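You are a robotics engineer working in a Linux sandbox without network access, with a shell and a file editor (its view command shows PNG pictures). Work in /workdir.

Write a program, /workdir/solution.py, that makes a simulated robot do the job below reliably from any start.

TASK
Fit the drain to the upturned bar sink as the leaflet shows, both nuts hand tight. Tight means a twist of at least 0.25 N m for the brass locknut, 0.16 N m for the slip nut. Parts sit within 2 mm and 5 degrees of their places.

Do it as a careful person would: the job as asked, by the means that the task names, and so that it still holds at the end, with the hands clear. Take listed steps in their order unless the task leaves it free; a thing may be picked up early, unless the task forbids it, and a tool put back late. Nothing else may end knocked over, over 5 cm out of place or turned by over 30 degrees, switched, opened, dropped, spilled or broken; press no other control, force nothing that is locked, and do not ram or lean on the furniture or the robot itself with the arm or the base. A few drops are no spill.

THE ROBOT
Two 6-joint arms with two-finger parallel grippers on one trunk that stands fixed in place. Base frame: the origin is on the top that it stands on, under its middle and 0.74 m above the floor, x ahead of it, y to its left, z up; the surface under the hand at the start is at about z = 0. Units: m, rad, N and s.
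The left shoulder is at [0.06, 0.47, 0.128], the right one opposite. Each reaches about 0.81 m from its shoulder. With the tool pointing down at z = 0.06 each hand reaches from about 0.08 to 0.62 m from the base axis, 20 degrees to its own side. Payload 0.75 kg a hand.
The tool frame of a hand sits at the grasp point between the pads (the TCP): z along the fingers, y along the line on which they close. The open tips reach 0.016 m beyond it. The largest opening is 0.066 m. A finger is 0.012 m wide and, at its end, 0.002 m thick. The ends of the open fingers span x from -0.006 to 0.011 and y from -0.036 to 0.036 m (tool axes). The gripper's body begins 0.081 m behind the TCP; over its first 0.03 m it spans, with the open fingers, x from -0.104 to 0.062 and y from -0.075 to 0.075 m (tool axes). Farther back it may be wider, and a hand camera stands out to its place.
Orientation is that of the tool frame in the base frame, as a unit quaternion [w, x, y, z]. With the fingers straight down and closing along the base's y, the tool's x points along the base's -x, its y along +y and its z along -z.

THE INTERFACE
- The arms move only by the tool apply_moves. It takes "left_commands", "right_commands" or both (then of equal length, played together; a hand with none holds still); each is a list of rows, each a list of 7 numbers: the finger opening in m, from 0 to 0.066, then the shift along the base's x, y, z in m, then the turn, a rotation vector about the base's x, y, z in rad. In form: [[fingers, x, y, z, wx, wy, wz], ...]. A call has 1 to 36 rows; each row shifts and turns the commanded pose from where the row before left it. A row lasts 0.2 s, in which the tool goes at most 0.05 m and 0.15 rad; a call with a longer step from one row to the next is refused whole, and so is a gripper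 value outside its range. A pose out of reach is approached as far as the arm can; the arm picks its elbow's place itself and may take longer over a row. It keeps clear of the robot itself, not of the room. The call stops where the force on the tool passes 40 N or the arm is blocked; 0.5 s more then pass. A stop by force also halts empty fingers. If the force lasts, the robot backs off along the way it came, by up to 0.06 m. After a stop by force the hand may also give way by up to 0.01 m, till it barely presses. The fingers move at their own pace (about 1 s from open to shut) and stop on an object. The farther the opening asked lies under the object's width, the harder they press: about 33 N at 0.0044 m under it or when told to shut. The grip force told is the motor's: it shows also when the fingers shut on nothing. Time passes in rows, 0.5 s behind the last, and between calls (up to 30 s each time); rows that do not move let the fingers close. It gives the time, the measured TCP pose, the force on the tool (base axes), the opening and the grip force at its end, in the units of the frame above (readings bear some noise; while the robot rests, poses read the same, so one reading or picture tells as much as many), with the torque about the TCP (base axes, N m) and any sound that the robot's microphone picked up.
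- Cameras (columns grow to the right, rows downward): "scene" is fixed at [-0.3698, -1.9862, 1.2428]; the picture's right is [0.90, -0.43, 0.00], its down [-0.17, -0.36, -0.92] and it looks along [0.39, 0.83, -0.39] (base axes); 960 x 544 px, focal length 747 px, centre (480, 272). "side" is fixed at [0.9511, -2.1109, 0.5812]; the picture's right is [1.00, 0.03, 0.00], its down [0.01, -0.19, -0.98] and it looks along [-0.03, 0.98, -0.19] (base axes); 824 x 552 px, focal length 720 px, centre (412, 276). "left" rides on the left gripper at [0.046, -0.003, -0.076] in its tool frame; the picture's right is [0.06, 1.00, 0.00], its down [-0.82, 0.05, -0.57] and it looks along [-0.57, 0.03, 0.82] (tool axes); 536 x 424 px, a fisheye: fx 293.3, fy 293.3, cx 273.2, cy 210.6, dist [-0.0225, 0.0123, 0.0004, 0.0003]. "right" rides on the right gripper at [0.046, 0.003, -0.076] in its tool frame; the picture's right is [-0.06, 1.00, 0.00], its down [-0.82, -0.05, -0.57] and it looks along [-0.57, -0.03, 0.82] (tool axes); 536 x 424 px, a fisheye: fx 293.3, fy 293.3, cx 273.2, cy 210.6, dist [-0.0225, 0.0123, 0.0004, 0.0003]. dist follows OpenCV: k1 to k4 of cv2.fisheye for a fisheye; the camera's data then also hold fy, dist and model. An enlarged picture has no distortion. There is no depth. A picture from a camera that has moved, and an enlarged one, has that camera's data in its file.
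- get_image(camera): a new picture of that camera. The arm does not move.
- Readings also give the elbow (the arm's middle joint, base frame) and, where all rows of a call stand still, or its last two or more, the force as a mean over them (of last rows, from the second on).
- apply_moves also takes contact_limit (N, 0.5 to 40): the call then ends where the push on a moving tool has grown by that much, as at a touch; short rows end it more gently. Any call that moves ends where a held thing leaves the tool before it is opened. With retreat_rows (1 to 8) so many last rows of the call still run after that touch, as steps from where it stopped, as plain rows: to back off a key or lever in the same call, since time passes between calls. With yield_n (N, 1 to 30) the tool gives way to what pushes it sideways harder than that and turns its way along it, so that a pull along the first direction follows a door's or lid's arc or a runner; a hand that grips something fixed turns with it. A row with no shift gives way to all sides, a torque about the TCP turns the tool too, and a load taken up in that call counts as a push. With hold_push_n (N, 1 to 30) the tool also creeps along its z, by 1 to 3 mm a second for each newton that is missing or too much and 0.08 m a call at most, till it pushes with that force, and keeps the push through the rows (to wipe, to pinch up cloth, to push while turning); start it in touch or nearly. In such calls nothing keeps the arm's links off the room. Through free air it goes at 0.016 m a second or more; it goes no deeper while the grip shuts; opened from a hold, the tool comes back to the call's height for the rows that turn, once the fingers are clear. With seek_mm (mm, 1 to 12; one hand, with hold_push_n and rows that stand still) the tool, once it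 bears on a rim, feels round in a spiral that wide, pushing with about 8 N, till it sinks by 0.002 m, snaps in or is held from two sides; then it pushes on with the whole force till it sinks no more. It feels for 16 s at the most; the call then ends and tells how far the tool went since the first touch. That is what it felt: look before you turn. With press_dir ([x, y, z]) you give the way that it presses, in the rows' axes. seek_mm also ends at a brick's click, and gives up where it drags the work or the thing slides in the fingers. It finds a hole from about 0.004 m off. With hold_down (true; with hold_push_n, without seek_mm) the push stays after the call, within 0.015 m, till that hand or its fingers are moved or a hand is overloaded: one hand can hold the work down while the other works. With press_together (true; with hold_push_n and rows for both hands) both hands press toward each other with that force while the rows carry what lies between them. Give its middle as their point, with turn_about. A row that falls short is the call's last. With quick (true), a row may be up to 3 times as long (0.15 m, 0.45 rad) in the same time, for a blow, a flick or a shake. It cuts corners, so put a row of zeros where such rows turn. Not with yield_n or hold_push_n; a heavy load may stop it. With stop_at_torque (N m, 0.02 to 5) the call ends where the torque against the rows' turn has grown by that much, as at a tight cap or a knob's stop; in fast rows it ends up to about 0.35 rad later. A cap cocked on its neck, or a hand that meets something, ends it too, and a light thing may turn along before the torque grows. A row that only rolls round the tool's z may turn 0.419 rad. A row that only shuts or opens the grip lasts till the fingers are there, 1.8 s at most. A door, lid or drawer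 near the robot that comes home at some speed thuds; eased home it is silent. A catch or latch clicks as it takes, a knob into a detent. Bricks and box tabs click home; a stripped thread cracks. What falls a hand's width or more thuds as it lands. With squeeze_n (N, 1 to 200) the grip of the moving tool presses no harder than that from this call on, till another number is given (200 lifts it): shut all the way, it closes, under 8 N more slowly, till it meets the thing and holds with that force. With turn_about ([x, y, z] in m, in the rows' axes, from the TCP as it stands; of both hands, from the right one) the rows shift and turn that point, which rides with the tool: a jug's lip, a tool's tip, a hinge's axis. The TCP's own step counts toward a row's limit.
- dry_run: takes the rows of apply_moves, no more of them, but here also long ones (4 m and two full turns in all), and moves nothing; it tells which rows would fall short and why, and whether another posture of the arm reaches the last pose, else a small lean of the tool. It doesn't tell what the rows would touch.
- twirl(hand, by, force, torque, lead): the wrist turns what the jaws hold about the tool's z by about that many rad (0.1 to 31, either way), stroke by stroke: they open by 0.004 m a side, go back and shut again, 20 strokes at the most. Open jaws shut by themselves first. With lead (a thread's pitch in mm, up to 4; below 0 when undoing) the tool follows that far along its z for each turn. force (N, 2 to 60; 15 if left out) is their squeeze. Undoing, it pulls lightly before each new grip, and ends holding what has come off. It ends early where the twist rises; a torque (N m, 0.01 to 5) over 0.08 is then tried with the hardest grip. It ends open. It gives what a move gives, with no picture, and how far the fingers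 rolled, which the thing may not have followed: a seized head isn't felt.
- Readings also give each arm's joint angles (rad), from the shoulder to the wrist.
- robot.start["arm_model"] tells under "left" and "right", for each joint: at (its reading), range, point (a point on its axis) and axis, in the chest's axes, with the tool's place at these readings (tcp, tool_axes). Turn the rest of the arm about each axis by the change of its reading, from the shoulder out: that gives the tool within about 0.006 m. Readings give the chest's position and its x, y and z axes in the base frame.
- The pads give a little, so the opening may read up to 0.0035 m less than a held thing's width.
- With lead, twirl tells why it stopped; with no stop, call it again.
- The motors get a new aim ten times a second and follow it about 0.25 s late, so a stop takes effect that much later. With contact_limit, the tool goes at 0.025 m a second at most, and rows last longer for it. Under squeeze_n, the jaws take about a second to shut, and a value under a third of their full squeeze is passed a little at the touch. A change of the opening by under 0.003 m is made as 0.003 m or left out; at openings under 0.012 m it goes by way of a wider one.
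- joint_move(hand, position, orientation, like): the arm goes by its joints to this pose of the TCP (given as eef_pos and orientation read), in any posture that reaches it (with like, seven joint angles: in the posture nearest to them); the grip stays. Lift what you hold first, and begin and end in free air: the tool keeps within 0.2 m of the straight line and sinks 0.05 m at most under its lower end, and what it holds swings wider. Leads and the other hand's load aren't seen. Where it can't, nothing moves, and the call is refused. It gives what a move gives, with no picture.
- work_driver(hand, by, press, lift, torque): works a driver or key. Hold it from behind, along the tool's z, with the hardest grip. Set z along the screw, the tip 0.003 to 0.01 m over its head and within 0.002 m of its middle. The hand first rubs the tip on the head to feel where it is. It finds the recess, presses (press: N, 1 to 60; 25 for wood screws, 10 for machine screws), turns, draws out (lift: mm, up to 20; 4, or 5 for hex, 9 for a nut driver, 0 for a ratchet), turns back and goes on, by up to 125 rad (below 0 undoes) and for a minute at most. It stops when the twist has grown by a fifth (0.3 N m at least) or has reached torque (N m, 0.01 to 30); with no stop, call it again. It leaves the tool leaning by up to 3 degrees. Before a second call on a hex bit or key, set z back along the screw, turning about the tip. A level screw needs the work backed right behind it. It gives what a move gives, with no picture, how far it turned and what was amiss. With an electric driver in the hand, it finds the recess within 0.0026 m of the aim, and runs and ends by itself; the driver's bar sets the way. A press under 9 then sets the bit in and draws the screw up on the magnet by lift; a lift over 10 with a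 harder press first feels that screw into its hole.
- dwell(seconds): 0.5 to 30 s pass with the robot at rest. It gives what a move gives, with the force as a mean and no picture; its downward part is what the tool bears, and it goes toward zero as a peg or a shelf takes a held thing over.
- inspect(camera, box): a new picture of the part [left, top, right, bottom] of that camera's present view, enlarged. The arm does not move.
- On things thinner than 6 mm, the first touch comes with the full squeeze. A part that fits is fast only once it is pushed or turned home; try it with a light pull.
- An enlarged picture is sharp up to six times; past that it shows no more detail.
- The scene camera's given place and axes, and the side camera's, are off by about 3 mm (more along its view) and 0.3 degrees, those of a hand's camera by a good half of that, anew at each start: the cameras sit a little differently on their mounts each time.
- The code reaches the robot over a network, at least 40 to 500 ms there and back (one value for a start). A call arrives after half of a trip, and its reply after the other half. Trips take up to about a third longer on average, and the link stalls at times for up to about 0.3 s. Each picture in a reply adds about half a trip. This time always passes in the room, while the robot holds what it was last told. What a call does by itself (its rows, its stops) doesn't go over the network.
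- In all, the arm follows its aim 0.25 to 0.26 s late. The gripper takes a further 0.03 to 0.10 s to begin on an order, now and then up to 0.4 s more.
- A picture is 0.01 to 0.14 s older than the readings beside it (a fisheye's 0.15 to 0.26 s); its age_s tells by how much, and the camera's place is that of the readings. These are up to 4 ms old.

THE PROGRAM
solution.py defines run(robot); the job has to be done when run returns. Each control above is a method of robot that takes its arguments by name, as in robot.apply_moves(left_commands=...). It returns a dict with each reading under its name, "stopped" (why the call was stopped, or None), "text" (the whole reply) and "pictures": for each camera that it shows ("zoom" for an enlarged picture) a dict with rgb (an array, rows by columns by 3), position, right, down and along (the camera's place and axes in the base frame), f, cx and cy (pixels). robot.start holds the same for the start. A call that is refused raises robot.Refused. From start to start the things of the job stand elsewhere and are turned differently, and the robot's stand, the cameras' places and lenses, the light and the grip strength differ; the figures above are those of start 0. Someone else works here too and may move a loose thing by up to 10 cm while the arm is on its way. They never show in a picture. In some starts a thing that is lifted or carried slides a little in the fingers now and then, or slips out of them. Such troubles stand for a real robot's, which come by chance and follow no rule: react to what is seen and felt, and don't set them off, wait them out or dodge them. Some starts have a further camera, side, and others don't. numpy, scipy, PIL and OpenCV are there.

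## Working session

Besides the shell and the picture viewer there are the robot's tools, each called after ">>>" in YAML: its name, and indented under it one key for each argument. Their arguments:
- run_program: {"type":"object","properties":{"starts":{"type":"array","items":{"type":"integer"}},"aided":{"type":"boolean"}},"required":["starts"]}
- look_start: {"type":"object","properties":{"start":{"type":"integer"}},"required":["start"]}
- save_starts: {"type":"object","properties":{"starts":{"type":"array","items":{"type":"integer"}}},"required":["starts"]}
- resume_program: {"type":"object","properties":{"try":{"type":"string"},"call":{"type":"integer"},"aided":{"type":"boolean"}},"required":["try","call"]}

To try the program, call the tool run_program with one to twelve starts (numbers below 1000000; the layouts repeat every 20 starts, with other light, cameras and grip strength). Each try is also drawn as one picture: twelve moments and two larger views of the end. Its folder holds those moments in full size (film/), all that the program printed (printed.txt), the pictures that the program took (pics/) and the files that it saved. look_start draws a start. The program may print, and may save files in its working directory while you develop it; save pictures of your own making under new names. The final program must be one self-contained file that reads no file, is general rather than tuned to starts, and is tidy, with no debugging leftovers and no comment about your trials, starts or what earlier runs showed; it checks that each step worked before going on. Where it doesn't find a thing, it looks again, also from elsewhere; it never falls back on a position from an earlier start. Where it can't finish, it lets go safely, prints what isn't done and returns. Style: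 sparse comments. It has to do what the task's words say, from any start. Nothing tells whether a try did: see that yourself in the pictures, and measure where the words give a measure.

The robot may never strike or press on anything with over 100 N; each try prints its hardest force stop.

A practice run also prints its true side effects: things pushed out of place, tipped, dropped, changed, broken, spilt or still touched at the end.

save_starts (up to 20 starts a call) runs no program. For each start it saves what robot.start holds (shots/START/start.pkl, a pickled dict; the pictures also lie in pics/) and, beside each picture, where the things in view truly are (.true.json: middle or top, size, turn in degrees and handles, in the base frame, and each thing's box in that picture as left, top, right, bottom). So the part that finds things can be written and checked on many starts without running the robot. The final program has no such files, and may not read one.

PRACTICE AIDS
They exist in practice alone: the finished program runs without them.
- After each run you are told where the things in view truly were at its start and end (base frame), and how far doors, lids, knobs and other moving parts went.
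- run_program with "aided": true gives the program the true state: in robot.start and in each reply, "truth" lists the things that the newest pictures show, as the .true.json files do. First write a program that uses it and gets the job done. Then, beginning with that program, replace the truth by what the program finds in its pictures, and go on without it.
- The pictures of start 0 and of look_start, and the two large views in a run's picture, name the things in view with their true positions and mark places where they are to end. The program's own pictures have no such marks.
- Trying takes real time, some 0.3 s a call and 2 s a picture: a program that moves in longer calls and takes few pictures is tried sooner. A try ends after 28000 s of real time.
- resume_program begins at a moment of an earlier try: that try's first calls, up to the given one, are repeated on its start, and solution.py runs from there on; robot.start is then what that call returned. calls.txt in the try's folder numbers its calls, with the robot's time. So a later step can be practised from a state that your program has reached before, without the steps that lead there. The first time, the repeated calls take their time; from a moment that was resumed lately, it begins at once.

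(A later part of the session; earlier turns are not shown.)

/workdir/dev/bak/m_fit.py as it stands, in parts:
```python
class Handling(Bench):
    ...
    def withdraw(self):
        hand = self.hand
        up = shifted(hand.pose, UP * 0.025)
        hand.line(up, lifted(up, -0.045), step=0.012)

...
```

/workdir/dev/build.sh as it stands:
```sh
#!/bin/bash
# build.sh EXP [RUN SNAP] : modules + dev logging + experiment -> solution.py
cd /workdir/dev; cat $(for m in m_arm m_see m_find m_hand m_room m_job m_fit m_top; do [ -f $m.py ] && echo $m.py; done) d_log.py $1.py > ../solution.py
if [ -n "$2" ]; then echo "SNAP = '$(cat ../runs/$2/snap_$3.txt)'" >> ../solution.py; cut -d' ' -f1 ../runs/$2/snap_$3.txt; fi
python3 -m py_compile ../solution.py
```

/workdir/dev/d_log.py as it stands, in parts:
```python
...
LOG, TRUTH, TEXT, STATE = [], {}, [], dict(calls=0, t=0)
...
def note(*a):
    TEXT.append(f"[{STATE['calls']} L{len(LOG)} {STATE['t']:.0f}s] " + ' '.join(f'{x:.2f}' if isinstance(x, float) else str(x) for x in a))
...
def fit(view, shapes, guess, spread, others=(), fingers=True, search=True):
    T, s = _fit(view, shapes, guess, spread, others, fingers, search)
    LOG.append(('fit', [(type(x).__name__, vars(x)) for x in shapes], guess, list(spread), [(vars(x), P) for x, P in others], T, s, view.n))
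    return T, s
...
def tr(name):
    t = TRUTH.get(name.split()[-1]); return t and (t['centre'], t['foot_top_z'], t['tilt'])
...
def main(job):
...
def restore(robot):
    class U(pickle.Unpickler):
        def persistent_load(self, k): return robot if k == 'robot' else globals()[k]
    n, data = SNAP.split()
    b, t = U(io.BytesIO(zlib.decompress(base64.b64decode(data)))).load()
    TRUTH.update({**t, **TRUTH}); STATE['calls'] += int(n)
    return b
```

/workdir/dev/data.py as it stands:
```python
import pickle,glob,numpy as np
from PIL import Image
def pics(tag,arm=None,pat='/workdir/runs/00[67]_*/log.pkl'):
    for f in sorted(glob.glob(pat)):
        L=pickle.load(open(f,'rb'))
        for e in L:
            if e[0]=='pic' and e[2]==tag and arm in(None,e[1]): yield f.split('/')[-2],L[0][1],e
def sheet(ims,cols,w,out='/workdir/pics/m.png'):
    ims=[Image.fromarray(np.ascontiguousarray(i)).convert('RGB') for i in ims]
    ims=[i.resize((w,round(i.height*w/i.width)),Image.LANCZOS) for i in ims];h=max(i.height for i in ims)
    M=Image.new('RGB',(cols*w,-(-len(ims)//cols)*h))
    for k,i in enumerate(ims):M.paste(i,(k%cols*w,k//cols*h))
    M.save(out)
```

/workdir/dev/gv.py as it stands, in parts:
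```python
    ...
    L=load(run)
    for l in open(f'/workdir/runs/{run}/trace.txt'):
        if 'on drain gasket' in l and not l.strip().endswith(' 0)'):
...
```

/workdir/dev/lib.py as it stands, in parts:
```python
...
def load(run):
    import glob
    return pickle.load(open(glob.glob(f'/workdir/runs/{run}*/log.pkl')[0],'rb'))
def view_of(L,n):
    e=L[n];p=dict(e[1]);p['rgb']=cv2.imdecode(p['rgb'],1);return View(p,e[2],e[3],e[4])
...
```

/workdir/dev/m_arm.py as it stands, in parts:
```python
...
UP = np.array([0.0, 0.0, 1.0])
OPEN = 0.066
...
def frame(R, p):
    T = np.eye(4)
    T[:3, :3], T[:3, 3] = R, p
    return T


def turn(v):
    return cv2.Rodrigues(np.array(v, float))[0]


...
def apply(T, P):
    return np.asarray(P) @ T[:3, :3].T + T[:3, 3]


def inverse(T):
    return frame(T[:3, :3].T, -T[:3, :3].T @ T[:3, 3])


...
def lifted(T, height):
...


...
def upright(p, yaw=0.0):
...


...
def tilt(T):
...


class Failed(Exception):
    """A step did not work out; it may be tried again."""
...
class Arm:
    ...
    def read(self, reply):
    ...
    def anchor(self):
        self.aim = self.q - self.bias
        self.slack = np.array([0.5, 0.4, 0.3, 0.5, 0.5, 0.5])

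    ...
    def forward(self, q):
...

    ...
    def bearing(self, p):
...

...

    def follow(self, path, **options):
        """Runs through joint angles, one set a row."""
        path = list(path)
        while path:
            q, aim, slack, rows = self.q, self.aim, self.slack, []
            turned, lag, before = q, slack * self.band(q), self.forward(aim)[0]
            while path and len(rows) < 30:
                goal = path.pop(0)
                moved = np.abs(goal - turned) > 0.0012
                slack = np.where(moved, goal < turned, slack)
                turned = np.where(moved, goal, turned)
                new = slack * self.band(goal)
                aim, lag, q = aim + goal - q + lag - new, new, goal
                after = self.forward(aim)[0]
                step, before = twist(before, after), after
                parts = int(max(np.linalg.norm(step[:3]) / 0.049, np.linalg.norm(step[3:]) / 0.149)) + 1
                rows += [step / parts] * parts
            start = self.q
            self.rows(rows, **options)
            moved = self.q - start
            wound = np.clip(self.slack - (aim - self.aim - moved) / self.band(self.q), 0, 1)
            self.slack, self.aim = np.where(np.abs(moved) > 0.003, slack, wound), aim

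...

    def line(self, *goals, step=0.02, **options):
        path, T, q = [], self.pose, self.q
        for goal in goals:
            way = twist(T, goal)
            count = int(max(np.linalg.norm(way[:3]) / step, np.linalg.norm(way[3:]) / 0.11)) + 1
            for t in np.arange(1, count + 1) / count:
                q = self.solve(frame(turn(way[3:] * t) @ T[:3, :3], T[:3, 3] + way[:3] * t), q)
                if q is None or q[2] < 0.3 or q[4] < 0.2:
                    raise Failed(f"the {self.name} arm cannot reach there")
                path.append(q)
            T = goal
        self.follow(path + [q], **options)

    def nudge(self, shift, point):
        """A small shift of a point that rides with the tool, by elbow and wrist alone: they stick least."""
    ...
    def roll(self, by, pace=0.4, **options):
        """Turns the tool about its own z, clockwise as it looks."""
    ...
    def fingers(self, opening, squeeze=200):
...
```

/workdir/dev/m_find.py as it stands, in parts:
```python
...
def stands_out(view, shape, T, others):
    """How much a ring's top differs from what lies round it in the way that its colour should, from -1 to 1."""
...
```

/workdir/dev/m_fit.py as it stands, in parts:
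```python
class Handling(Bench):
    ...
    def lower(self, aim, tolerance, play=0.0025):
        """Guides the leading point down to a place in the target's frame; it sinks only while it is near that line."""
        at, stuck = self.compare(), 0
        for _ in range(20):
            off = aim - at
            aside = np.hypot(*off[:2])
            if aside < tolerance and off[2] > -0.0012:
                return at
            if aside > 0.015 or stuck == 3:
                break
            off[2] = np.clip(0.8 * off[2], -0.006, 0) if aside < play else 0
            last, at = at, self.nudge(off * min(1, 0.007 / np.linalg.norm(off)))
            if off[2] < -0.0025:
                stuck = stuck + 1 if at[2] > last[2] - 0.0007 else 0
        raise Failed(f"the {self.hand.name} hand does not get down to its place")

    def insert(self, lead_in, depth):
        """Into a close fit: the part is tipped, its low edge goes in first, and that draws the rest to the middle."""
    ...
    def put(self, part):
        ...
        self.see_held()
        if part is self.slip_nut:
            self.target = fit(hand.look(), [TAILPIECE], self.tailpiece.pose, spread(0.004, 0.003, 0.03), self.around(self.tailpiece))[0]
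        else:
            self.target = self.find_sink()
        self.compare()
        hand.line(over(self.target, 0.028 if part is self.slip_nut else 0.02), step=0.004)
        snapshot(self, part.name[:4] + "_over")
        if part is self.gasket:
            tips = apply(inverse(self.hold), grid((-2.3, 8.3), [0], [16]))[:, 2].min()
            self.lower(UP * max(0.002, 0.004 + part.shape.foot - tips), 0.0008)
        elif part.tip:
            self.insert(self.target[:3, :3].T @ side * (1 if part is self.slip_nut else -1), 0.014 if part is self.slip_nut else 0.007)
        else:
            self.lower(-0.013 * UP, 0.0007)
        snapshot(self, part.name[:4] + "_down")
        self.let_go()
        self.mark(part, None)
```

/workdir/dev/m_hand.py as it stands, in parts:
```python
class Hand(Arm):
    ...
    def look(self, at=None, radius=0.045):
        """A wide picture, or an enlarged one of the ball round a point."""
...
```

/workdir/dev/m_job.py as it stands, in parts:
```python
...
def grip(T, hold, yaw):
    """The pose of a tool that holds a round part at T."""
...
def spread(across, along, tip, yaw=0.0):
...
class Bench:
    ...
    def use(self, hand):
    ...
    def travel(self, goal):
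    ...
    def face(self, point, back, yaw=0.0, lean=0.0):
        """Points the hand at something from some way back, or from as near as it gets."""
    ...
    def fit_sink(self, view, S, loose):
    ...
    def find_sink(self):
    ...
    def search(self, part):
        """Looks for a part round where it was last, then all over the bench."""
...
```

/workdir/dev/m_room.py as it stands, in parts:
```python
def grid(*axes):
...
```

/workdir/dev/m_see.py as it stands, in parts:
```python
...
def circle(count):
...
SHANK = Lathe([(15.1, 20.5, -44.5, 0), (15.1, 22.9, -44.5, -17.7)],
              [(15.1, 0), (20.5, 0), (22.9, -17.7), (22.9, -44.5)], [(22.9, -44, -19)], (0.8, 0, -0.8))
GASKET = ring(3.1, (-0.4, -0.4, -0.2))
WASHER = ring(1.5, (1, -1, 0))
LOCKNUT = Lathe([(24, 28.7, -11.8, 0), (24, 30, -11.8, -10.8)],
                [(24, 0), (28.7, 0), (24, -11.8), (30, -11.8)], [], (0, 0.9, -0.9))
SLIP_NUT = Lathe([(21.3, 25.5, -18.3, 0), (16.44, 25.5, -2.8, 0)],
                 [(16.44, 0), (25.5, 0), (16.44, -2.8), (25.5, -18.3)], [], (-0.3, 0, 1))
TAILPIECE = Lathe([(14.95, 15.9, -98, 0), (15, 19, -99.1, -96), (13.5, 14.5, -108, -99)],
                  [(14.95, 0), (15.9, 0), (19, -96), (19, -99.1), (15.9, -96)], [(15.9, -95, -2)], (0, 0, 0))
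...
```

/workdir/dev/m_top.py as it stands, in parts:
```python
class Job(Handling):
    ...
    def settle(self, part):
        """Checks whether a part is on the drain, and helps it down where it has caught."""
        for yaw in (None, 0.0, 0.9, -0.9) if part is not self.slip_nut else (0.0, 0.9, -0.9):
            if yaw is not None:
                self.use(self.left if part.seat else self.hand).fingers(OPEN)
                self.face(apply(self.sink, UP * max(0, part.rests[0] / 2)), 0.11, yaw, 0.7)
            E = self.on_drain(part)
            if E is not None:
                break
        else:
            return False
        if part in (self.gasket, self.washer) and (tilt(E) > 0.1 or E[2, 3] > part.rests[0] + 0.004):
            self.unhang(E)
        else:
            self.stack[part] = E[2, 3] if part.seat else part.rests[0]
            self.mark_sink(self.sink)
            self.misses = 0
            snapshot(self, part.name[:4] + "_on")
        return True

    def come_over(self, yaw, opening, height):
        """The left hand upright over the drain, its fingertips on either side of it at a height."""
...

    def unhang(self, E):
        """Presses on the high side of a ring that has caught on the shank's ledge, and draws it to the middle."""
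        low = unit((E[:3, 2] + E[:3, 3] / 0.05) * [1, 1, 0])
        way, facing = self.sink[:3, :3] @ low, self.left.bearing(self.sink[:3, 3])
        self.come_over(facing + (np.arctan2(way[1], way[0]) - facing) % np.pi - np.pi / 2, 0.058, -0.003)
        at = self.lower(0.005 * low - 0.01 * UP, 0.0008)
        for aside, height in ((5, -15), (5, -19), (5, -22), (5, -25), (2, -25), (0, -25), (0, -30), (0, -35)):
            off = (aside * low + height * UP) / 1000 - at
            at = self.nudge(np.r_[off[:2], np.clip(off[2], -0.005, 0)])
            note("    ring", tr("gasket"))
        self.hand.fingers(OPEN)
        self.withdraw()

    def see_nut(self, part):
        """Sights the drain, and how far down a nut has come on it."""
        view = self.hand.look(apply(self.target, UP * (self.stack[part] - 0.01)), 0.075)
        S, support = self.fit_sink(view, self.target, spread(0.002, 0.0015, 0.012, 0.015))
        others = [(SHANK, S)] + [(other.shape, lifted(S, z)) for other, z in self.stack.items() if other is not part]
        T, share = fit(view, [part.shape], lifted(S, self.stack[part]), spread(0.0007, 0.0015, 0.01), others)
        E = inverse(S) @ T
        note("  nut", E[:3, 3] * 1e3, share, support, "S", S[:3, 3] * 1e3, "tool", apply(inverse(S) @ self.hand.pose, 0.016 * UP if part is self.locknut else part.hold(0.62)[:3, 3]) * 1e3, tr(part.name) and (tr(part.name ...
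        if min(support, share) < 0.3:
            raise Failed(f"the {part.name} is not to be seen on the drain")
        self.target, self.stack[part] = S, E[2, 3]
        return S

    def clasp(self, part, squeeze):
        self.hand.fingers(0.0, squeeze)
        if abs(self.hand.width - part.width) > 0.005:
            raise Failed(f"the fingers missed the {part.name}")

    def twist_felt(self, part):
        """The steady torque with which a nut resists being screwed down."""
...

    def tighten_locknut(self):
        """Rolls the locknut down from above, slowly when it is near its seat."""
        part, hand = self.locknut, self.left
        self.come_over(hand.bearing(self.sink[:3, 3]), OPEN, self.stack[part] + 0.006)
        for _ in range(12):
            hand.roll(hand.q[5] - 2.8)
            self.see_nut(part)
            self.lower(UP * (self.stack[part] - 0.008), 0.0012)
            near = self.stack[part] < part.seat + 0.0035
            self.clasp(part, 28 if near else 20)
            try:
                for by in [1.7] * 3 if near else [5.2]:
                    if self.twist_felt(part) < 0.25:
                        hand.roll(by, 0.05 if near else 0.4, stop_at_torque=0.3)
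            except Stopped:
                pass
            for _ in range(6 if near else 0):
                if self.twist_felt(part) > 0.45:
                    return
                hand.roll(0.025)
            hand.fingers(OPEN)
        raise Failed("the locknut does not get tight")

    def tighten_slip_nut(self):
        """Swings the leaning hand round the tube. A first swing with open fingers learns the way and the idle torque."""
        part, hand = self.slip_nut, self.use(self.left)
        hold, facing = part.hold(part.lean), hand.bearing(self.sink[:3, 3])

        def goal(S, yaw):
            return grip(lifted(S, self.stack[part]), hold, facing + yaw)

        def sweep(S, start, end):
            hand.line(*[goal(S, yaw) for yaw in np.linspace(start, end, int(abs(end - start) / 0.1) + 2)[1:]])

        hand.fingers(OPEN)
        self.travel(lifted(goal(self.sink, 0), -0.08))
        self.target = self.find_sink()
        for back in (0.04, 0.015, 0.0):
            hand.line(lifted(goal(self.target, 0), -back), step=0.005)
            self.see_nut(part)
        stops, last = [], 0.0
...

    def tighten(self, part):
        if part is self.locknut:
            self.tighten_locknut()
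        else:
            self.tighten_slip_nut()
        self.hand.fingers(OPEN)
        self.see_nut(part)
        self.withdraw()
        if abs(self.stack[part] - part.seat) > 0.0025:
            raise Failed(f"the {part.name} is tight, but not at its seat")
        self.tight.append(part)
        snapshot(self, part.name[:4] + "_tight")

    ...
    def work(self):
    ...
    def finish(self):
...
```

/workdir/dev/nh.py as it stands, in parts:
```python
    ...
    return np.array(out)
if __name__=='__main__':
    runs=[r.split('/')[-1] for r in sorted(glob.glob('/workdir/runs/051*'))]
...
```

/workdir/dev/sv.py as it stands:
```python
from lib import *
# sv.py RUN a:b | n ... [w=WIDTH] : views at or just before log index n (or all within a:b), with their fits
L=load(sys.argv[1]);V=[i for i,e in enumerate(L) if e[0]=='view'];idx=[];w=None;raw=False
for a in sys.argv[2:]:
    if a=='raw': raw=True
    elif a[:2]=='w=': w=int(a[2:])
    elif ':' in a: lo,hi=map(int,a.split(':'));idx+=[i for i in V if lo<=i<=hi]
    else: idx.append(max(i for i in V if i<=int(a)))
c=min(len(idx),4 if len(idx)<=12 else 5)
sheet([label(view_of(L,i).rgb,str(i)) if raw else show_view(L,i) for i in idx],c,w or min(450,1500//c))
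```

View /workdir/pics/m.png

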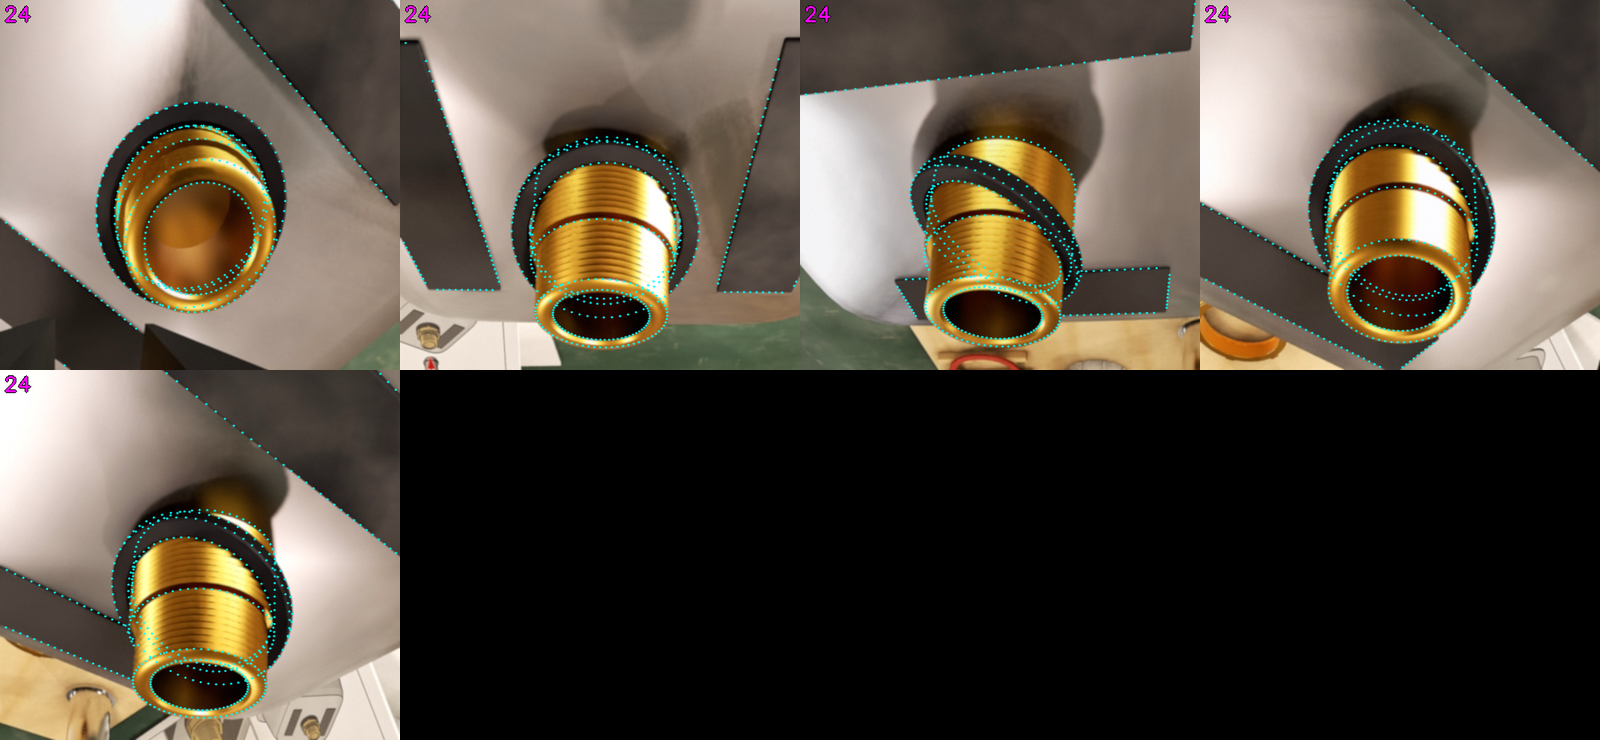

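```bash
cd /workdir/dev; mkdir -p bak2; cp m_*.py bak2/; python3 - <<'E'
import re
def sub(f,a,b):
    s=open(f).read();assert s.count(a)==1,(f,a,s.count(a));open(f,'w').write(s.replace(a,b))
def cut(f,a,b,new):
    s=open(f).read();i=s.index(a);j=s.index(b,i);open(f,'w').write(s[:i]+new+s[j:])
sub('m_arm.py','''    def follow(self, path, **options):
        """Runs through joint angles, one set a row."""
        path = list(path)
        while path:
            q, aim, slack, rows = self.q, self.aim, self.slack, []''','''    def follow(self, path, blind=False, **options):
        """Runs through joint angles, one set a row; blind, it goes on from its last goal, not from where it got to."""
        path = list(path)
        while path:
            q, aim, slack, rows = self.goal if blind else self.q, self.aim, self.slack, []''')
sub('m_arm.py','''            self.slack, self.aim = np.where(np.abs(moved) > 0.003, slack, wound), aim''','''            self.slack, self.aim, self.goal = np.where(np.abs(moved) > 0.003, slack, wound), aim, q''')
sub('m_arm.py','''        self.aim = self.q - self.bias
''','''        self.goal, self.aim = self.q, self.q - self.bias
''')
sub('m_arm.py','''    def line(self, *goals, step=0.02, **options):
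        path, T, q = [], self.pose, self.q
''','''    def line(self, *goals, step=0.02, blind=False):
        path, q = [], self.goal if blind else self.q
        T = self.forward(q)[0]
''')
sub('m_arm.py','self.follow(path + [q], **options)','self.follow(path + [q], blind)')
sub('m_arm.py','def follow(self, path, blind=False, **options):','def follow(self, path, blind=False):')
sub('m_arm.py','self.rows(rows, **options)\n            moved','self.rows(rows)\n            moved')
sub('m_fit.py','''            if aside < tolerance and off[2] > -0.0012:
                return at
            if aside > 0.015 or stuck == 3:
                break
            off[2] = np.clip(0.8 * off[2], -0.006, 0) if aside < play else 0
''','''            if aside < tolerance and -0.0012 < off[2] < 0.004:
                return at
            if aside > 0.015 or stuck == 3:
                break
            if off[2] < 0.004:
                off[2] = np.clip(0.8 * off[2], -0.006, 0) if aside < play else 0
''')
sub('m_fit.py','''        if part is self.gasket:
            tips = apply(inverse(self.hold), grid((-2.3, 8.3), [0], [16]))[:, 2].min()
            self.lower(UP * max(0.002, 0.004 + part.shape.foot - tips), 0.0008)
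        elif part.tip:
            self.insert(self.target[:3, :3].T @ side * (1 if part is self.slip_nut else -1), 0.014 if part is self.slip_nut else 0.007)
''','''        side = side @ self.target[:3, :3]
        if part is self.gasket:
            tips = apply(inverse(self.hold), grid((-2.3, 8.3), [0], [16]))[:, 2].min()
            self.lower(0.0005 * side + UP * max(0.002, 0.004 + part.shape.foot - tips), 0.0007)
        elif part is self.tailpiece:
            self.insert(-side, 0.007)
        elif part is self.slip_nut:
            self.insert(side, 0.014)
''')
sub('m_top.py','''        for yaw in (None, 0.0, 0.9, -0.9) if part is not self.slip_nut else (0.0, 0.9, -0.9):
            if yaw is not None:
                self.use(self.left if part.seat else self.hand).fingers(OPEN)
                self.face(apply(self.sink, UP * max(0, part.rests[0] / 2)), 0.11, yaw, 0.7)
''','''        self.use(self.left if part.seat else self.hand).fingers(OPEN)
        for yaw in (0.0, 0.9, -0.9):
            self.face(apply(self.sink, UP * max(0, part.rests[0] / 2)), 0.11, yaw, 0.7)
''')
cut('m_top.py','    def unhang(','    def clasp(','''    def unhang(self, E):
        """Runs a fingertip down over the high side of a ring that has cocked on the shank."""
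        way, facing = self.sink[:3, :3] @ E[:3, 2], self.left.bearing(self.sink[:3, 3])
        self.come_over(facing + (np.arctan2(way[1], way[0]) - facing) % np.pi - np.pi / 2, 0.05, -0.003)
        at = self.lower(-0.01 * UP, 0.0007)
        for _ in range(10):
            if at[2] > -0.032 and self.hand.force[2] < 16:
                at = self.nudge(np.r_[-0.7 * at[:2], -0.004])
                note("    ring", tr("gasket"))
        self.hand.fingers(OPEN)
        self.withdraw()

    def see_nut(self, part):
        """Sights the drain and a nut on it, and notes how far down the nut has come."""
        view = self.hand.look(apply(self.target, UP * (self.stack[part] - 0.01)), 0.075)
        S, support = self.fit_sink(view, self.target, spread(0.002, 0.0015, 0.012, 0.015))
        others = [(SHANK, S)] + [(other.shape, lifted(S, z)) for other, z in self.stack.items() if other is not part]
        T, share = fit(view, [part.shape], lifted(S, self.stack[part] - 0.0005), spread(0.0007, 0.002, 0.01), others)
        E = inverse(S) @ T
        note("  nut", E[:3, 3] * 1e3, share, support, "S", S[:3, 3] * 1e3, "miss", (T[:3, 3] - apply(self.hand.pose, 0.016 * UP if part is self.locknut else part.hold(0.62)[:3, 3])) * 1e3, tr(part.name) and (tr(part.name)[1][1], TRUTH[part.name.split()[-1]]['yaw'], tr("sink")[0][:2]))
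        if min(support, share) < 0.3:
            raise Failed(f"the {part.name} is not to be seen on the drain")
        self.target, self.stack[part] = S, E[2, 3]
        return T[:3, 3]

''')
cut('m_top.py','    def tighten_locknut(','    def tighten(','''    def tighten_locknut(self):
        """Rolls the locknut down from above, slowly enough to feel it meet its seat."""
        part, hand = self.locknut, self.left
        self.come_over(hand.bearing(self.sink[:3, 3]), OPEN, self.stack[part] + 0.006)
        for _ in range(12):
            hand.roll(hand.q[5] - 2.8)
            self.see_nut(part)
            self.lower(UP * (self.stack[part] - 0.008), 0.0012)
            self.clasp(part, 28)
            with suppress(Stopped):
                for _ in range(3):
                    if self.twist_felt(part) < 0.25:
                        hand.roll(1.7, 0.05, stop_at_torque=0.3)
            if hand.reply["stopped"] or self.twist_felt(part) > 0.2:
                for _ in range(6):
                    if self.twist_felt(part) > 0.45:
                        return
                    hand.roll(0.025)
            hand.fingers(OPEN)
            self.lower(UP * (self.stack[part] - 0.008), 0.002)
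        raise Failed("the locknut does not get tight")

    def tighten_slip_nut(self):
        """Swings the leaning hand round the tube. Swings with open fingers first learn the way and the idle torque."""
        part, hand = self.slip_nut, self.use(self.left)
        hold, facing = part.hold(part.lean), hand.bearing(self.sink[:3, 3])
        hand.fingers(OPEN)
        self.travel(lifted(grip(part.pose, hold, facing), -0.08))
        self.target = self.find_sink()
        for back in (0.04, 0.015, 0.0):
            hand.line(lifted(grip(lifted(self.target, self.stack[part]), hold, facing), -back), step=0.005)
            nut = self.see_nut(part)
        yaws = np.r_[np.linspace(-0.7, 1.4, 4), np.linspace(1.05, -1.4, 8)]
        places, idle = np.tile(nut, (12, 1)), np.zeros(12)

        def go(*stops, further=0.0):
            hand.line(*[grip(upright(places[k]), hold, facing + yaws[k] - further) for k in stops], blind=True)

        def miss():
            return self.see_nut(part) - apply(hand.pose, hold[:3, 3])

        for first in (2, 0, 0):
            worst = 0.0
            for k in range(first, 12):
                go(k)
                idle[k], off = hand.torque[2], miss()
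                places[k:] += off
                worst = max(worst, np.linalg.norm(off) * (k > 3))
            if worst < 0.002:
                break
        for _ in range(24):
            go(0, 1, 2, 3)
            for _ in range(4):
                off = miss()
                if np.linalg.norm(off * [1, 1, 0.6]) < 0.0013:
                    break
                places += off
                go(2, 3)
            self.clasp(part, 13)
            for k in range(4, 12):
                go(k)
                note("   swung", hand.torque[2] - idle[k], hand.force)
                if hand.torque[2] - idle[k] > 0.18 and self.stack[part] < part.seat + 0.004:
                    self.clasp(part, 24)
                    for further in np.arange(1, 7) * 0.03:
                        if self.twist_felt(part) - idle[k] > 0.4:
                            return
                        go(k, further=further)
                    break
            hand.fingers(OPEN)
        raise Failed("the slip nut does not get tight")

''')
sub('m_top.py','abs(self.stack[part] - part.seat) > 0.0025','abs(self.stack[part] - part.seat) > 0.0035')
sub('d_log.py','''    TRUTH.update({**t, **TRUTH})''','''    for h in (b.left, b.right): h.__dict__.setdefault('goal', h.q)
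    TRUTH.update({**t, **TRUTH})''')
E
grep -n "line(.*stop\|follow(.*=\|contact_limit" m_*.py; cat > g3.py <<'E'


def job(robot):
    b = restore(robot)
    b.work(); b.finish()
    note('END', [tr(p.name) for p in b.parts], tr('sink'))
run = main(job)
E
./build.sh full 051_start1 tail_on
```

```text
m_arm.py:214:    def follow(self, path, blind=False):
m_top.py:125:            hand.line(*[grip(upright(places[k]), hold, facing + yaws[k] - further) for k in stops], blind=True)
419
```

```bash
cd /workdir/dev; ./build.sh full
```

```text
(no output)
```

>>> run_program:
  starts: [1,2,6]
  aided: true

```text
start 1: the program ran to its end; ended at 1090 s after 607 calls; force stops 0; side effects: none; picture: runs/057_start1/film.png
truly, at the start (base frame, m): drain gasket middle [0.107, -0.115, 0.023], turned -91.0 degrees; friction washer middle [0.105, -0.211, 0.022], turned -91.0 degrees; flanged tailpiece middle [0.279, -0.166, 0.058], turned -91.0 degrees; brass locknut middle [0.289, -0.098, 0.019], turned 178.0 degrees; slip nut middle [0.181, -0.236, 0.022], turned -80.0 degrees; sink drain leaflet middle [0.469, -0.214, 0.133], turned -91.0 degrees; screen panel middle [0.71, 0.32, 0.149], turned -90.0 degrees; rough butcher block middle [0.77, -0.41, 0.155], turned -90.0 degrees
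truly, at the end (base frame, m): drain gasket middle [0.202, 0.091, 0.107], turned -95.0 degrees; friction washer middle [0.202, 0.09, 0.111], turned -37.0 degrees; flanged tailpiece middle [0.202, 0.091, 0.197], turned -58.0 degrees; brass locknut middle [0.202, 0.091, 0.119], turned 151.0 degrees; slip nut middle [0.202, 0.091, 0.149], turned -24.0 degrees; sink drain leaflet middle [0.469, -0.214, 0.133], turned -91.0 degrees; drain parts board middle [0.189, -0.164, 0.01], turned -91.0 degrees
real 1369 cpu 32 pictures 223

start 2: the program ran to its end; ended at 909 s after 667 calls; force stops 0; side effects: none; picture: runs/057_start2/film.png
truly, at the start (base frame, m): drain gasket middle [0.117, -0.133, 0.023], turned -87.0 degrees; friction washer middle [0.123, -0.228, 0.022], turned -87.0 degrees; flanged tailpiece middle [0.292, -0.17, 0.058], turned -87.0 degrees; brass locknut middle [0.322, -0.098, 0.019], turned -96.0 degrees; slip nut middle [0.265, -0.25, 0.022], turned 81.0 degrees; sink drain leaflet middle [0.472, -0.2, 0.133], turned -90.0 degrees; drain parts board middle [0.203, -0.176, 0.01], turned -87.0 degrees; screen panel middle [0.71, 0.32, 0.149], turned -90.0 degrees
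truly, at the end (base frame, m): drain gasket middle [0.202, 0.092, 0.107], turned -104.0 degrees; friction washer middle [0.202, 0.09, 0.111], turned -29.0 degrees; flanged tailpiece middle [0.202, 0.091, 0.197], turned -52.0 degrees; brass locknut middle [0.202, 0.091, 0.119], turned -123.0 degrees; slip nut middle [0.202, 0.091, 0.149], turned 143.0 degrees; sink drain leaflet middle [0.472, -0.2, 0.133], turned -90.0 degrees; drain parts board middle [0.203, -0.176, 0.01], turned -87.0 degrees
real 1149 cpu 39 pictures 258

start 6: the program ran to its end; ended at 1057 s after 722 calls; force stops 0; side effects: none; picture: runs/057_start6/film.png
truly, at the start (base frame, m): drain gasket middle [0.219, -0.072, 0.023], turned -90.0 degrees; friction washer middle [0.219, -0.168, 0.022], turned -90.0 degrees; flanged tailpiece middle [0.392, -0.12, 0.058], turned -90.0 degrees; brass locknut middle [0.322, -0.048, 0.019], turned 104.0 degrees; slip nut middle [0.31, -0.194, 0.022], turned -109.0 degrees; upturned bar sink middle [0.302, 0.14, 0.076], turned -90.0 degrees; drain parts board middle [0.302, -0.12, 0.01], turned -90.0 degrees; sink drain leaflet middle [0.561, -0.127, 0.133], turned -86.0 degrees
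truly, at the end (base frame, m): drain gasket middle [0.299, 0.145, 0.107], turned -59.0 degrees; friction washer middle [0.298, 0.145, 0.111], turned -37.0 degrees; flanged tailpiece middle [0.299, 0.144, 0.197], turned -81.0 degrees; brass locknut middle [0.298, 0.144, 0.119], turned 109.0 degrees; slip nut middle [0.298, 0.144, 0.149], turned -169.0 degrees; upturned bar sink middle [0.298, 0.144, 0.076], turned -90.0 degrees; drain parts board middle [0.302, -0.12, 0.01], turned -90.0 degrees
Trying again: the locknut is not where it was.
Trying again: the sink was lost from view.
Trying again: the sink was lost from view.
Trying again: the sink was lost from view.
Trying again: the sink was lost from view.
Trying again: the sink was lost from view.
Trying again: the sink was lost from view.
Trying again: the sink was lost from view.
Trying again: the sink was lost from view.
real 1297 cpu 95 pictures 271
```

```bash
cd /workdir/dev; python3 mv.py 057 | sed 's/\(bo\|le\)@[^]]*\] *//g'; for s in 1 2 6; do echo == $s; grep -E "on drain|FAILED|STOP" ../runs/057_start$s/trace.txt | cut -c1-200 | sed 's/\[[0-9. ]*\] (/(/' ; done
```

```text
057_start1
   
   gask_on@82 wash_on@129 lock_on@180 lock_tight@276 tail_on@332 slip_on@405 slip_tight@606
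057_start2
   
   gask_on@164 wash_on@206 lock_on@254 lock_tight@363 tail_on@429 slip_on@477 slip_tight@665
057_start6
   si@296/L630[-2  2] si@720/L1902[-2  2]
   gask_on@118 wash_on@160 lock_on@214 lock_tight@318 tail_on@368 slip_on@513 slip_tight@721
== 1
[78 L183 124s]   on drain gasket 0.44 1.00 [  0.2   1.9 -41.4] [0.4 0.9] ([0.202, 0.09, 0.108], [0.105, 0.11], 0)
[82 L201 129s]   on drain gasket 0.63 0.76 [ -1.6   2.1 -41.7] [-0.5  0.3] ([0.202, 0.09, 0.108], [0.105, 0.11], 0)
[129 L313 197s]   on drain washer 0.55 1.00 [ -0.1   1.2 -38.4] [0.4 0.8] ([0.202, 0.09, 0.112], [0.11, 0.113], 0)
[180 L427 270s]   on drain locknut 0.74 0.78 [  0.6  -1.5 -17.3] [-0.1  0. ] ([0.202, 0.09, 0.127], [0.121, 0.134], 0)
[266 L570 490s] STOP stopped in row 35 (left hand): the torque grew by the amount asked; the commanded pose is now the measured one
[332 L702 584s]   on drain tailpiece 0.68 0.00 [-0.2  1.3 99.2] [-0.  0.] ([0.202, 0.09, 0.197], [0.143, 0.251], 0)
[405 L871 684s]   on drain slip nut 0.77 0.71 [ 0.6 -1.3 15.8] [-0.2  0.4] ([0.202, 0.09, 0.158], [0.148, 0.167], 0)
== 2
[82 L188 95s]   on drain gasket 0.58 0.76 [  1.3   0.7 -27.9] [ 11.9 -19.9] ([0.203, 0.089, 0.122], [0.103, 0.14], 22)
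[132 L294 142s]   on drain gasket 0.46 0.54 [ -0.   -1.1 -25.6] [ 11.2 -16. ] ([0.203, 0.089, 0.121], [0.103, 0.139], 22)
[164 L366 171s]   on drain gasket 0.63 0.97 [  1.4  -1.3 -41.9] [ 0.2 -0.3] ([0.203, 0.091, 0.108], [0.105, 0.11], 0)
[206 L464 219s]   on drain washer 0.57 1.00 [  0.2   0.6 -38.3] [0.4 0.8] ([0.202, 0.089, 0.112], [0.11, 0.113], 0)
[254 L569 272s]   on drain locknut 0.78 0.70 [  0.6  -1.5 -17.3] [0.1 0.1] ([0.202, 0.09, 0.127], [0.121, 0.134], 0)
[353 L736 469s] STOP stopped in row 8 (left hand): the torque grew by the amount asked; the commanded pose is now the measured one
[429 L896 542s]   on drain tailpiece 0.70 0.00 [-0.5  0.9 99.3] [0.  0.1] ([0.201, 0.09, 0.197], [0.143, 0.251], 0)
[477 L1026 595s]   on drain slip nut 0.68 0.46 [ 0.4 -0.7 15.9] [-0.3  0.4] ([0.202, 0.09, 0.158], [0.148, 0.167], 0)
== 6
[84 L190 98s]   on drain gasket 0.61 0.82 [ -0.1  -2.6 -28.4] [-19.5  -5.1] ([0.301, 0.139, 0.122], [0.106, 0.137], 21)
[118 L266 128s]   on drain gasket 0.52 0.91 [  1.9  -1.  -42. ] [ 0.4 -0.6] ([0.302, 0.141, 0.108], [0.105, 0.11], 0)
[160 L371 172s]   on drain washer 0.52 1.00 [  0.    1.9 -37.9] [0.8 1.1] ([0.302, 0.141, 0.112], [0.11, 0.113], 0)
[165 L385 182s] FAILED the locknut is not where it was
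[214 L492 238s]   on drain locknut 0.50 0.38 [  1.6  -2.  -16.7] [ 0.5 -2.5] ([0.302, 0.14, 0.127], [0.121, 0.134], 0)
[308 L651 425s] STOP stopped in row 34 (left hand): the torque grew by the amount asked; the commanded pose is now the measured one
[368 L775 484s]   on drain tailpiece 0.57 0.00 [-0.3 -0.7 99.1] [-0.4  0.1] ([0.3, 0.143, 0.197], [0.143, 0.251], 0)
[440 L959 575s] FAILED the sink was lost from view
[451 L1054 597s] FAILED the sink was lost from view
[459 L1118 615s] FAILED the sink was lost from view
[470 L1213 637s] FAILED the sink was lost from view
[478 L1277 655s] FAILED the sink was lost from view
[489 L1372 677s] FAILED the sink was lost from view
[500 L1467 698s] FAILED the sink was lost from view
[508 L1531 715s] FAILED the sink was lost from view
[513 L1568 723s]   on drain slip nut 0.52 0.35 [ 0.5 -1.6 15.2] [-0.9  0.3] ([0.3, 0.142, 0.158], [0.148, 0.167], 0)
```

```bash
cd /workdir/dev; awk '/SNAP slip_down/{f=1} f{print} /SNAP slip_on/{exit}' ../runs/057_start6/trace.txt | cut -c1-150 | head -14; python3 - <<'E'
from lib import *
L=load('057_start6')
for i,e in enumerate(L):
    if 890<i<1000 and e[0]=='view': print(i,e[1].get('model'),[round(f[6],2) for f in L[i:i+40] if f[0]=='fit' and f[7]==i][:8])
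E
```

```text
[430 L893 557s] SNAP slip_down 430
[436 L927 565s] sink 0.39 [292.4 143.6 150.9] [ 0.1  0.7 -0.9]
[440 L959 575s] sink 0.40 [292.3 142.9 152.3] [-0.1  0.  -0.6]
[440 L959 575s] FAILED the sink was lost from view
[444 L991 583s] sink 0.39 [292.5 143.8 150.9] [ 0.1  0.8 -1. ]
[448 L1023 593s] sink 0.39 [292.3 142.9 152.3] [-0.1  0.  -0.6]
[451 L1054 597s] sink 0.41 [292.2 142.9 152.1] [-0.1  0.1 -0.6]
[451 L1054 597s] FAILED the sink was lost from view
[455 L1086 605s] sink 0.40 [292.4 143.9 150.9] [ 0.1  0.8 -1. ]
[459 L1118 615s] sink 0.40 [292.4 142.9 152.6] [-0.1  0.  -0.6]
[459 L1118 615s] FAILED the sink was lost from view
[463 L1150 623s] sink 0.40 [292.3 143.8 150.9] [ 0.1  0.7 -1. ]
[467 L1182 632s] sink 0.40 [292.2 143.  152. ] [-0.   0.  -0.6]
[470 L1213 637s] sink 0.41 [292.3 143.  152.2] [-0.1  0.1 -0.6]
898 fisheye [0.48, 0.44, 0.48, 0.18, 0.37, 0.48, 0.17, 0.39]
925 None [0.39]
930 fisheye [0.42, 0.18, 0.22, 0.38, 0.19, 0.23, 0.38, 0.19]
957 None [0.4]
962 fisheye [0.43, 0.43, 0.39, 0.2, 0.39, 0.42, 0.18, 0.39]
989 None [0.39]
994 fisheye [0.42, 0.2, 0.21, 0.43, 0.17, 0.24, 0.35, 0.18]
```

```bash
cd /workdir/dev; python3 sv.py 057_start6 898 925 957 w=520
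```

```text
(no output)
```

View /workdir/pics/m.png

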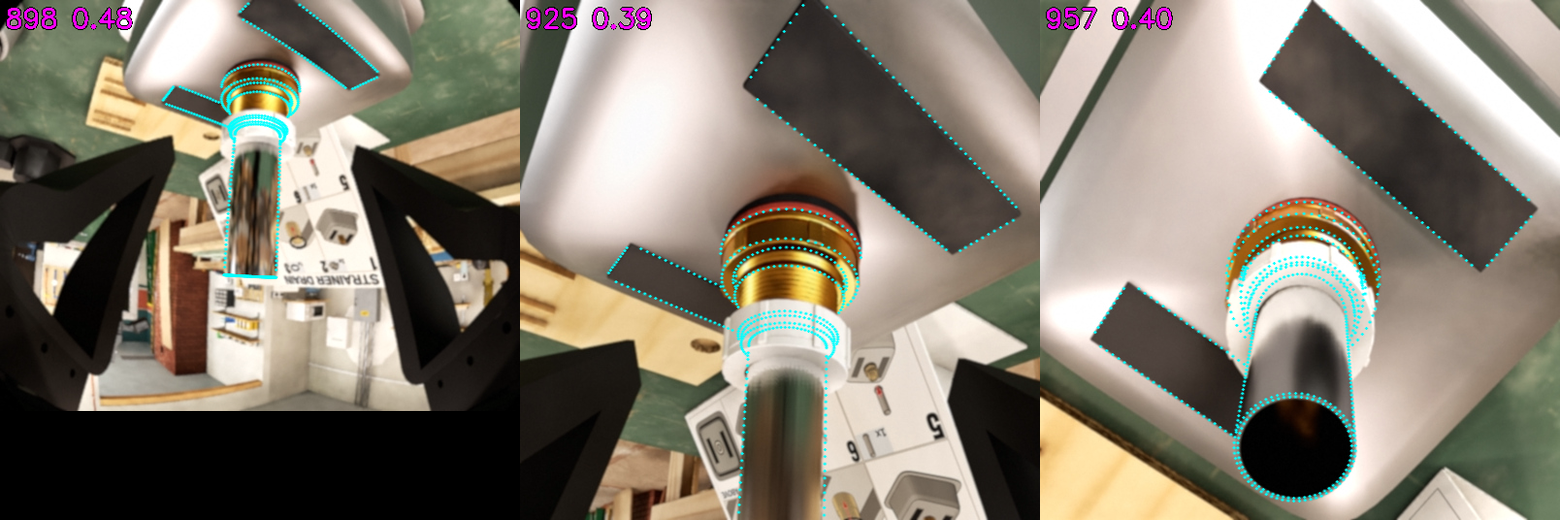

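```bash
cd /workdir/dev; cat > fp.py <<'E'
from lib import *
import re,glob
from multiprocessing import Pool
P=dict(gasket=(GASKET,(-0.0414,-0.0175)),washer=(WASHER,(-0.039,-0.019)),locknut=(LOCKNUT,(-0.017,-0.024,-0.009)),tailpiece=(TAILPIECE,(.1,)),slip=(SLIP_NUT,(.016,.01)))
N=list(P)
def test(v,S,k):
    shape,rests=P[N[k]];G=[upright(UP*h) for h in rests]
    if k<2: G+=[frame(turn(w),-.027*UP) for w in circle(6)*.35]
    others=[(SHANK,S)]+[(P[n][0],lifted(S,P[n][1][0] if n!='locknut' else -.025)) for n in N[:k]]
    T,s=max([fit(v,[shape],S@E,spread(.001,.003,.1 if tilt(E) else .04),others) for E in G],key=lambda f:f[1])
    return '%s %.2f/%.2f'%(N[k][:4],s,stands_out(v,shape,T,others))
def one(run):
    L=load(run);yes=[];no=[];last=None
    for l in open(f'/workdir/runs/{run}/trace.txt'):
        n=int(re.search(r' L(\d+)',l)[1]) if l[0]=='[' else 0
        if '] sink' in l and last is None and n>25 and 'None' not in l:
            last=1;no.append(test(view_of(L,L[n-1][7]),L[n-1][5],0))
        m=re.search(r'on drain (\w+)',l)
        if not m: continue
        k=N.index(m[1]);i=L[n-1][7];v=view_of(L,i);S=L[i+1][5]
        if len(yes)>8: break
        yes.append(test(v,S,k))
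        if k<4 and l.strip().endswith(' 0)'): no.append(test(v,S,k+1))
    return run,yes,no
if __name__=='__main__':
    for r,y,n in Pool(2).map(one,[r.split('/')[-1] for a in sys.argv[1:] for r in sorted(glob.glob(f'/workdir/runs/{a}*'))]):
        print(r,'YES',*y,'\n      NO',*n)
E
python3 fp.py 057 051_start3 051_start5 051_start7; grep -h "] spot" ../runs/05[17]*/trace.txt | awk '{if($5=="slip"){print $5,$7,$8,$9}else print $5,$6,$7,$8}' | sort | awk '{a[$1]=a[$1]" "$3"/"$4} END{for(k in a) print k,a[k]}'
```

```text
057_start1 YES gask 0.45/1.00 gask 0.65/0.77 wash 0.52/1.00 lock 0.75/0.79 tail 0.68/0.00 slip 0.77/0.71 
      NO gask 0.22/0.20 wash 0.27/0.23 wash 0.33/0.08 lock 0.34/0.29 tail 0.45/0.00 slip 0.29/-0.01
057_start2 YES gask 0.57/0.74 gask 0.41/0.52 gask 0.63/0.97 wash 0.58/1.00 lock 0.78/0.69 tail 0.71/0.00 slip 0.67/0.46 
      NO gask 0.25/0.30 wash 0.32/0.04 lock 0.23/0.48 tail 0.41/0.00 slip 0.26/0.06
057_start6 YES gask 0.70/0.82 gask 0.52/0.91 wash 0.53/1.00 lock 0.49/0.37 tail 0.58/0.00 slip 0.52/0.35 
      NO gask 0.23/0.33 wash 0.29/0.07 lock 0.42/0.42 tail 0.43/0.00 slip 0.22/-0.13
051_start3 YES gask 0.67/1.00 wash 0.66/1.00 lock 0.80/0.98 tail 0.62/0.00 slip 0.68/0.31 
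      NO gask 0.26/0.25 wash 0.40/0.01 lock 0.26/0.66 tail 0.39/0.00 slip 0.29/-0.17
051_start5 YES gask 0.70/0.99 wash 0.74/1.00 lock 0.84/1.00 tail 0.70/0.00 slip 0.60/0.49 slip 0.56/0.53 
      NO gask 0.24/0.32 wash 0.37/-0.09 lock 0.24/0.34 tail 0.34/0.00 slip 0.30/-0.50
051_start7 YES gask 0.97/1.00 wash 0.65/1.00 lock 0.78/0.91 lock 0.67/0.79 tail 0.64/0.00 slip 0.74/0.80 
      NO gask 0.22/0.11 wash 0.27/0.04 lock 0.34/0.51 tail 0.37/0.00 tail 0.37/0.00 slip 0.27/0.07
tailpiece  0.30/0.00 0.55/0.00 0.71/0.00 0.60/0.00 0.73/0.00 0.73/0.00 0.71/0.00 0.76/0.00 0.73/0.00 0.72/0.00 0.73/0.00 0.74/0.00
washer  0.83/0.99 0.81/0.99 0.83/0.99 0.76/0.99 0.74/0.99 0.82/0.99 0.83/0.99 0.83/0.99 0.84/0.99
locknut  0.71/0.80 0.68/0.84 0.59/0.78 0.56/0.82 0.69/0.95 0.64/0.86 0.64/0.98 0.70/0.97 0.70/0.98 0.76/0.97
slip  0.67/0.76 0.64/0.98 0.80/0.96 0.82/0.97 0.69/0.97 0.71/0.97 0.83/0.99 0.81/0.99 0.73/0.98 0.75/0.98 0.77/0.99
gasket  0.78/0.97 0.79/0.97 0.80/0.99 0.79/0.94 0.79/0.99 0.81/0.98 0.82/0.99 0.77/0.98 0.81/0.93
```

```bash
cd /workdir/dev; awk '/SNAP slip_on/{f=1} f{print}' ../runs/057_start1/trace.txt | grep -E " nut |swung|felt" | sed 's/.*miss/M/; s/.*swung/s/; s/.*felt/FELT/; s/, \[0\..*//' | awk '{if($1=="s") printf "%s/%s ",$2,$NF; else printf "%s%s", (p=="s"?"\n":""), $0 " | "; p=$1}' | tr -s ' ' | cut -c1-1800; echo; for s in 1 2 6; do awk '/SNAP lock_on/{f=1} f{print} /SNAP lock_tight/{exit}' ../runs/057_start$s/trace.txt | grep -E "felt|STOP" | awk '{printf "%s ", $4=="STOP"?"STOP":$5}'; echo; grep -E "swung|felt" ../runs/057_start$s/trace.txt | tail -5 | awk '{printf "%s %s; ",$4,$5}'; echo; done
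```

```text
M [ 8.1 -22.6 -34.1] (0.167, -24.0 | M [ 2.7 -8.5 -12. ] (0.167, -24.0 | M [ 1. -1.5 2. ] (0.167, -24.0 | M [ 4. -1.9 5.5] (0.167, -24.0 | M [-1. 3.2 1.2] (0.167, -24.0 | M [ 0.9 -1. 2.2] (0.167, -24.0 | M [-0.1 -0.7 -2. ] (0.167, -24.0 | M [-1.2 0.5 -2.4] (0.167, -24.0 | M [-2.7 -0. -2.4] (0.167, -24.0 | M [-2.4 -0.7 -2.4] (0.167, -24.0 | M [-1.5 1. -1.4] (0.167, -24.0 | M [-0.5 1.8 0.5] (0.167, -24.0 | M [ 1.2 2.1 -0.2] (0.167, -24.0 | M [-4.4 1. 0.6] (0.167, -24.0 | M [ 4.3 -1.6 1.7] (0.167, -24.0 | M [ 0.2 1.6 -2.5] (0.167, -24.0 | M [ 0.3 -0.7 -0.3] (0.167, -24.0 | M [-0.1 0.2 -0.2] (0.167, -24.0 | M [ 0.4 -0.7 0.5] (0.167, -24.0 | M [ 0.7 -0.6 0.3] (0.167, -24.0 | M [-1. 0.1 -0.8] (0.167, -24.0 | M [-0.1 0.3 0.5] (0.167, -24.0 | M [-0.8 0.1 0.8] (0.167, -24.0 | M [ 0.6 -0.3 -0.5] (0.167, -24.0 | M [-0.3 0.8 0.1] (0.167, -24.0 | M [-0.2 -0.4 1.1] (0.167, -24.0 | -0.01/0.7] 0.04/2.4] 0.07/1.7] 0.11/1.9] 0.03/0.6] -0.02/0.4] 0.04/-0.4] -0.01/] 
M [-0.4 -0.7 -0.3] (0.166, -180.0 | 0.04/-0.8] 0.00/-1.6] 0.09/0.1] 0.08/1.1] -0.01/-0.2] 0.04/-0.5] 0.07/0.8] 0.05/0.6] 
M [-0.4 -1.1 -2. ] (0.165, 20.0 | M [-0.2 -0.1 0.4] (0.165, 20.0 | -0.03/-0.1] -0.01/1.1] 0.09/1.8] 0.03/] -0.01/0.8] -0.01/-0.6] 0.03/-0.3] 0.01/0.3] 
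M [-1. -0.5 -0.7] (0.164, -134.0 | 0.04/-0.5] -0.05/] 0.08/-0.3] 0.03/-0.1] -0.01/-0.1] 0.01/-0.5] 0.05/0.1] 0.03/-0.9] 
M [-1.3 -0.6 -1.4] (0.163, 71.0 | M [-0.4 -0.3 -0.6] (0.163, 71.0 | 0.02/-1.1] 0.00/-0.1] 0.09/-0.4] 0.03/-0.5] -0.02/] 0.02/-1.6] 0.08/-0.2] 0.07/0.6] 
M [-2.3 -0.3 -2.3] (0.162, -84.0 | M [ 0.1 -0.2 -0.3] (0.162, -84.0 | 0.02/-0.4] 0.02/1.3] 0.09/1.5] 0.06/0.5] -0.03/0.2] -0.01/-0.4] 0.10/1.3] 0.06/] 
M [ 0.7 0.3 -2.2] (0.161, 117.0 | M [0.3 0.2 0.2] (0.161, 117.0 | 0.01/0.9] -0.01/1.3] 0.06/0.7] 0.06/0.4] 0.01/-0.5] 0.04/0.5] 0.03/-0.3] 0.07/0.2] 
M [ 0.4 0.3 -0.4] (0.16, -41.0 | 0.02/2.1] 0.02/-0.1] 0.03/-0.3] 0.06/1.9] 0.01/-0.1] 0.05/] 0.07/-0.5] 0.02/-0.1] 
M [ 0.3 -0.2 -0.7] (0.159, 167.0 | -0.01/0.7] 0.02/0.4] 0.04/-0.5] 0.04/0.2] -0.02/0.6] 0.01/-1.7] 0.06/-0.3] 0.00/0.4] 
M [ 0.1 0.3 -2. ] (0.158, 14.0 | 0.12/0.2] 0.27/0.7] 
FELT 0.22 48.60 | FELT 0.37 48.60 | FELT 0.45 48.60 | FELT 0.36 48.60 | FELT 0.40 48.60 | FELT 0.39 48.60 | M [ 0.2 -0.3 -2.1] (0.158, -22.0 | 0.23/0.7] 
FELT 0.47 48.60 | FELT 0.69 48.60 | M [ 0.1 0.3 -1.9] (0.158, -24.0 | 

-0.03 0.08 0.06 0.05 -0.02 0.10 0.01 0.09 0.03 0.04 0.09 0.07 0.05 0.09 0.05 0.06 -0.01 0.05 0.09 STOP -0.23 0.13 0.40 0.53 
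felt 0.40; felt 0.39; swung 0.23; felt 0.47; felt 0.69; 
-0.02 0.09 0.05 0.01 -0.08 0.07 0.05 0.05 -0.03 0.10 0.01 0.01 -0.07 0.06 0.03 0.03 -0.03 0.13 0.02 0.08 -0.07 STOP -0.20 0.12 0.40 0.46 
swung -0.02; swung 0.03; swung 0.16; swung 0.33; felt 0.62; 
0.02 0.05 0.06 0.07 0.06 0.06 0.07 0.05 0.00 0.08 0.08 0.05 -0.03 0.06 0.02 0.09 -0.05 0.05 0.04 STOP -0.26 0.15 0.44 0.65 
felt 0.32; felt 0.44; felt 0.37; felt 0.46; felt 0.52; 
```

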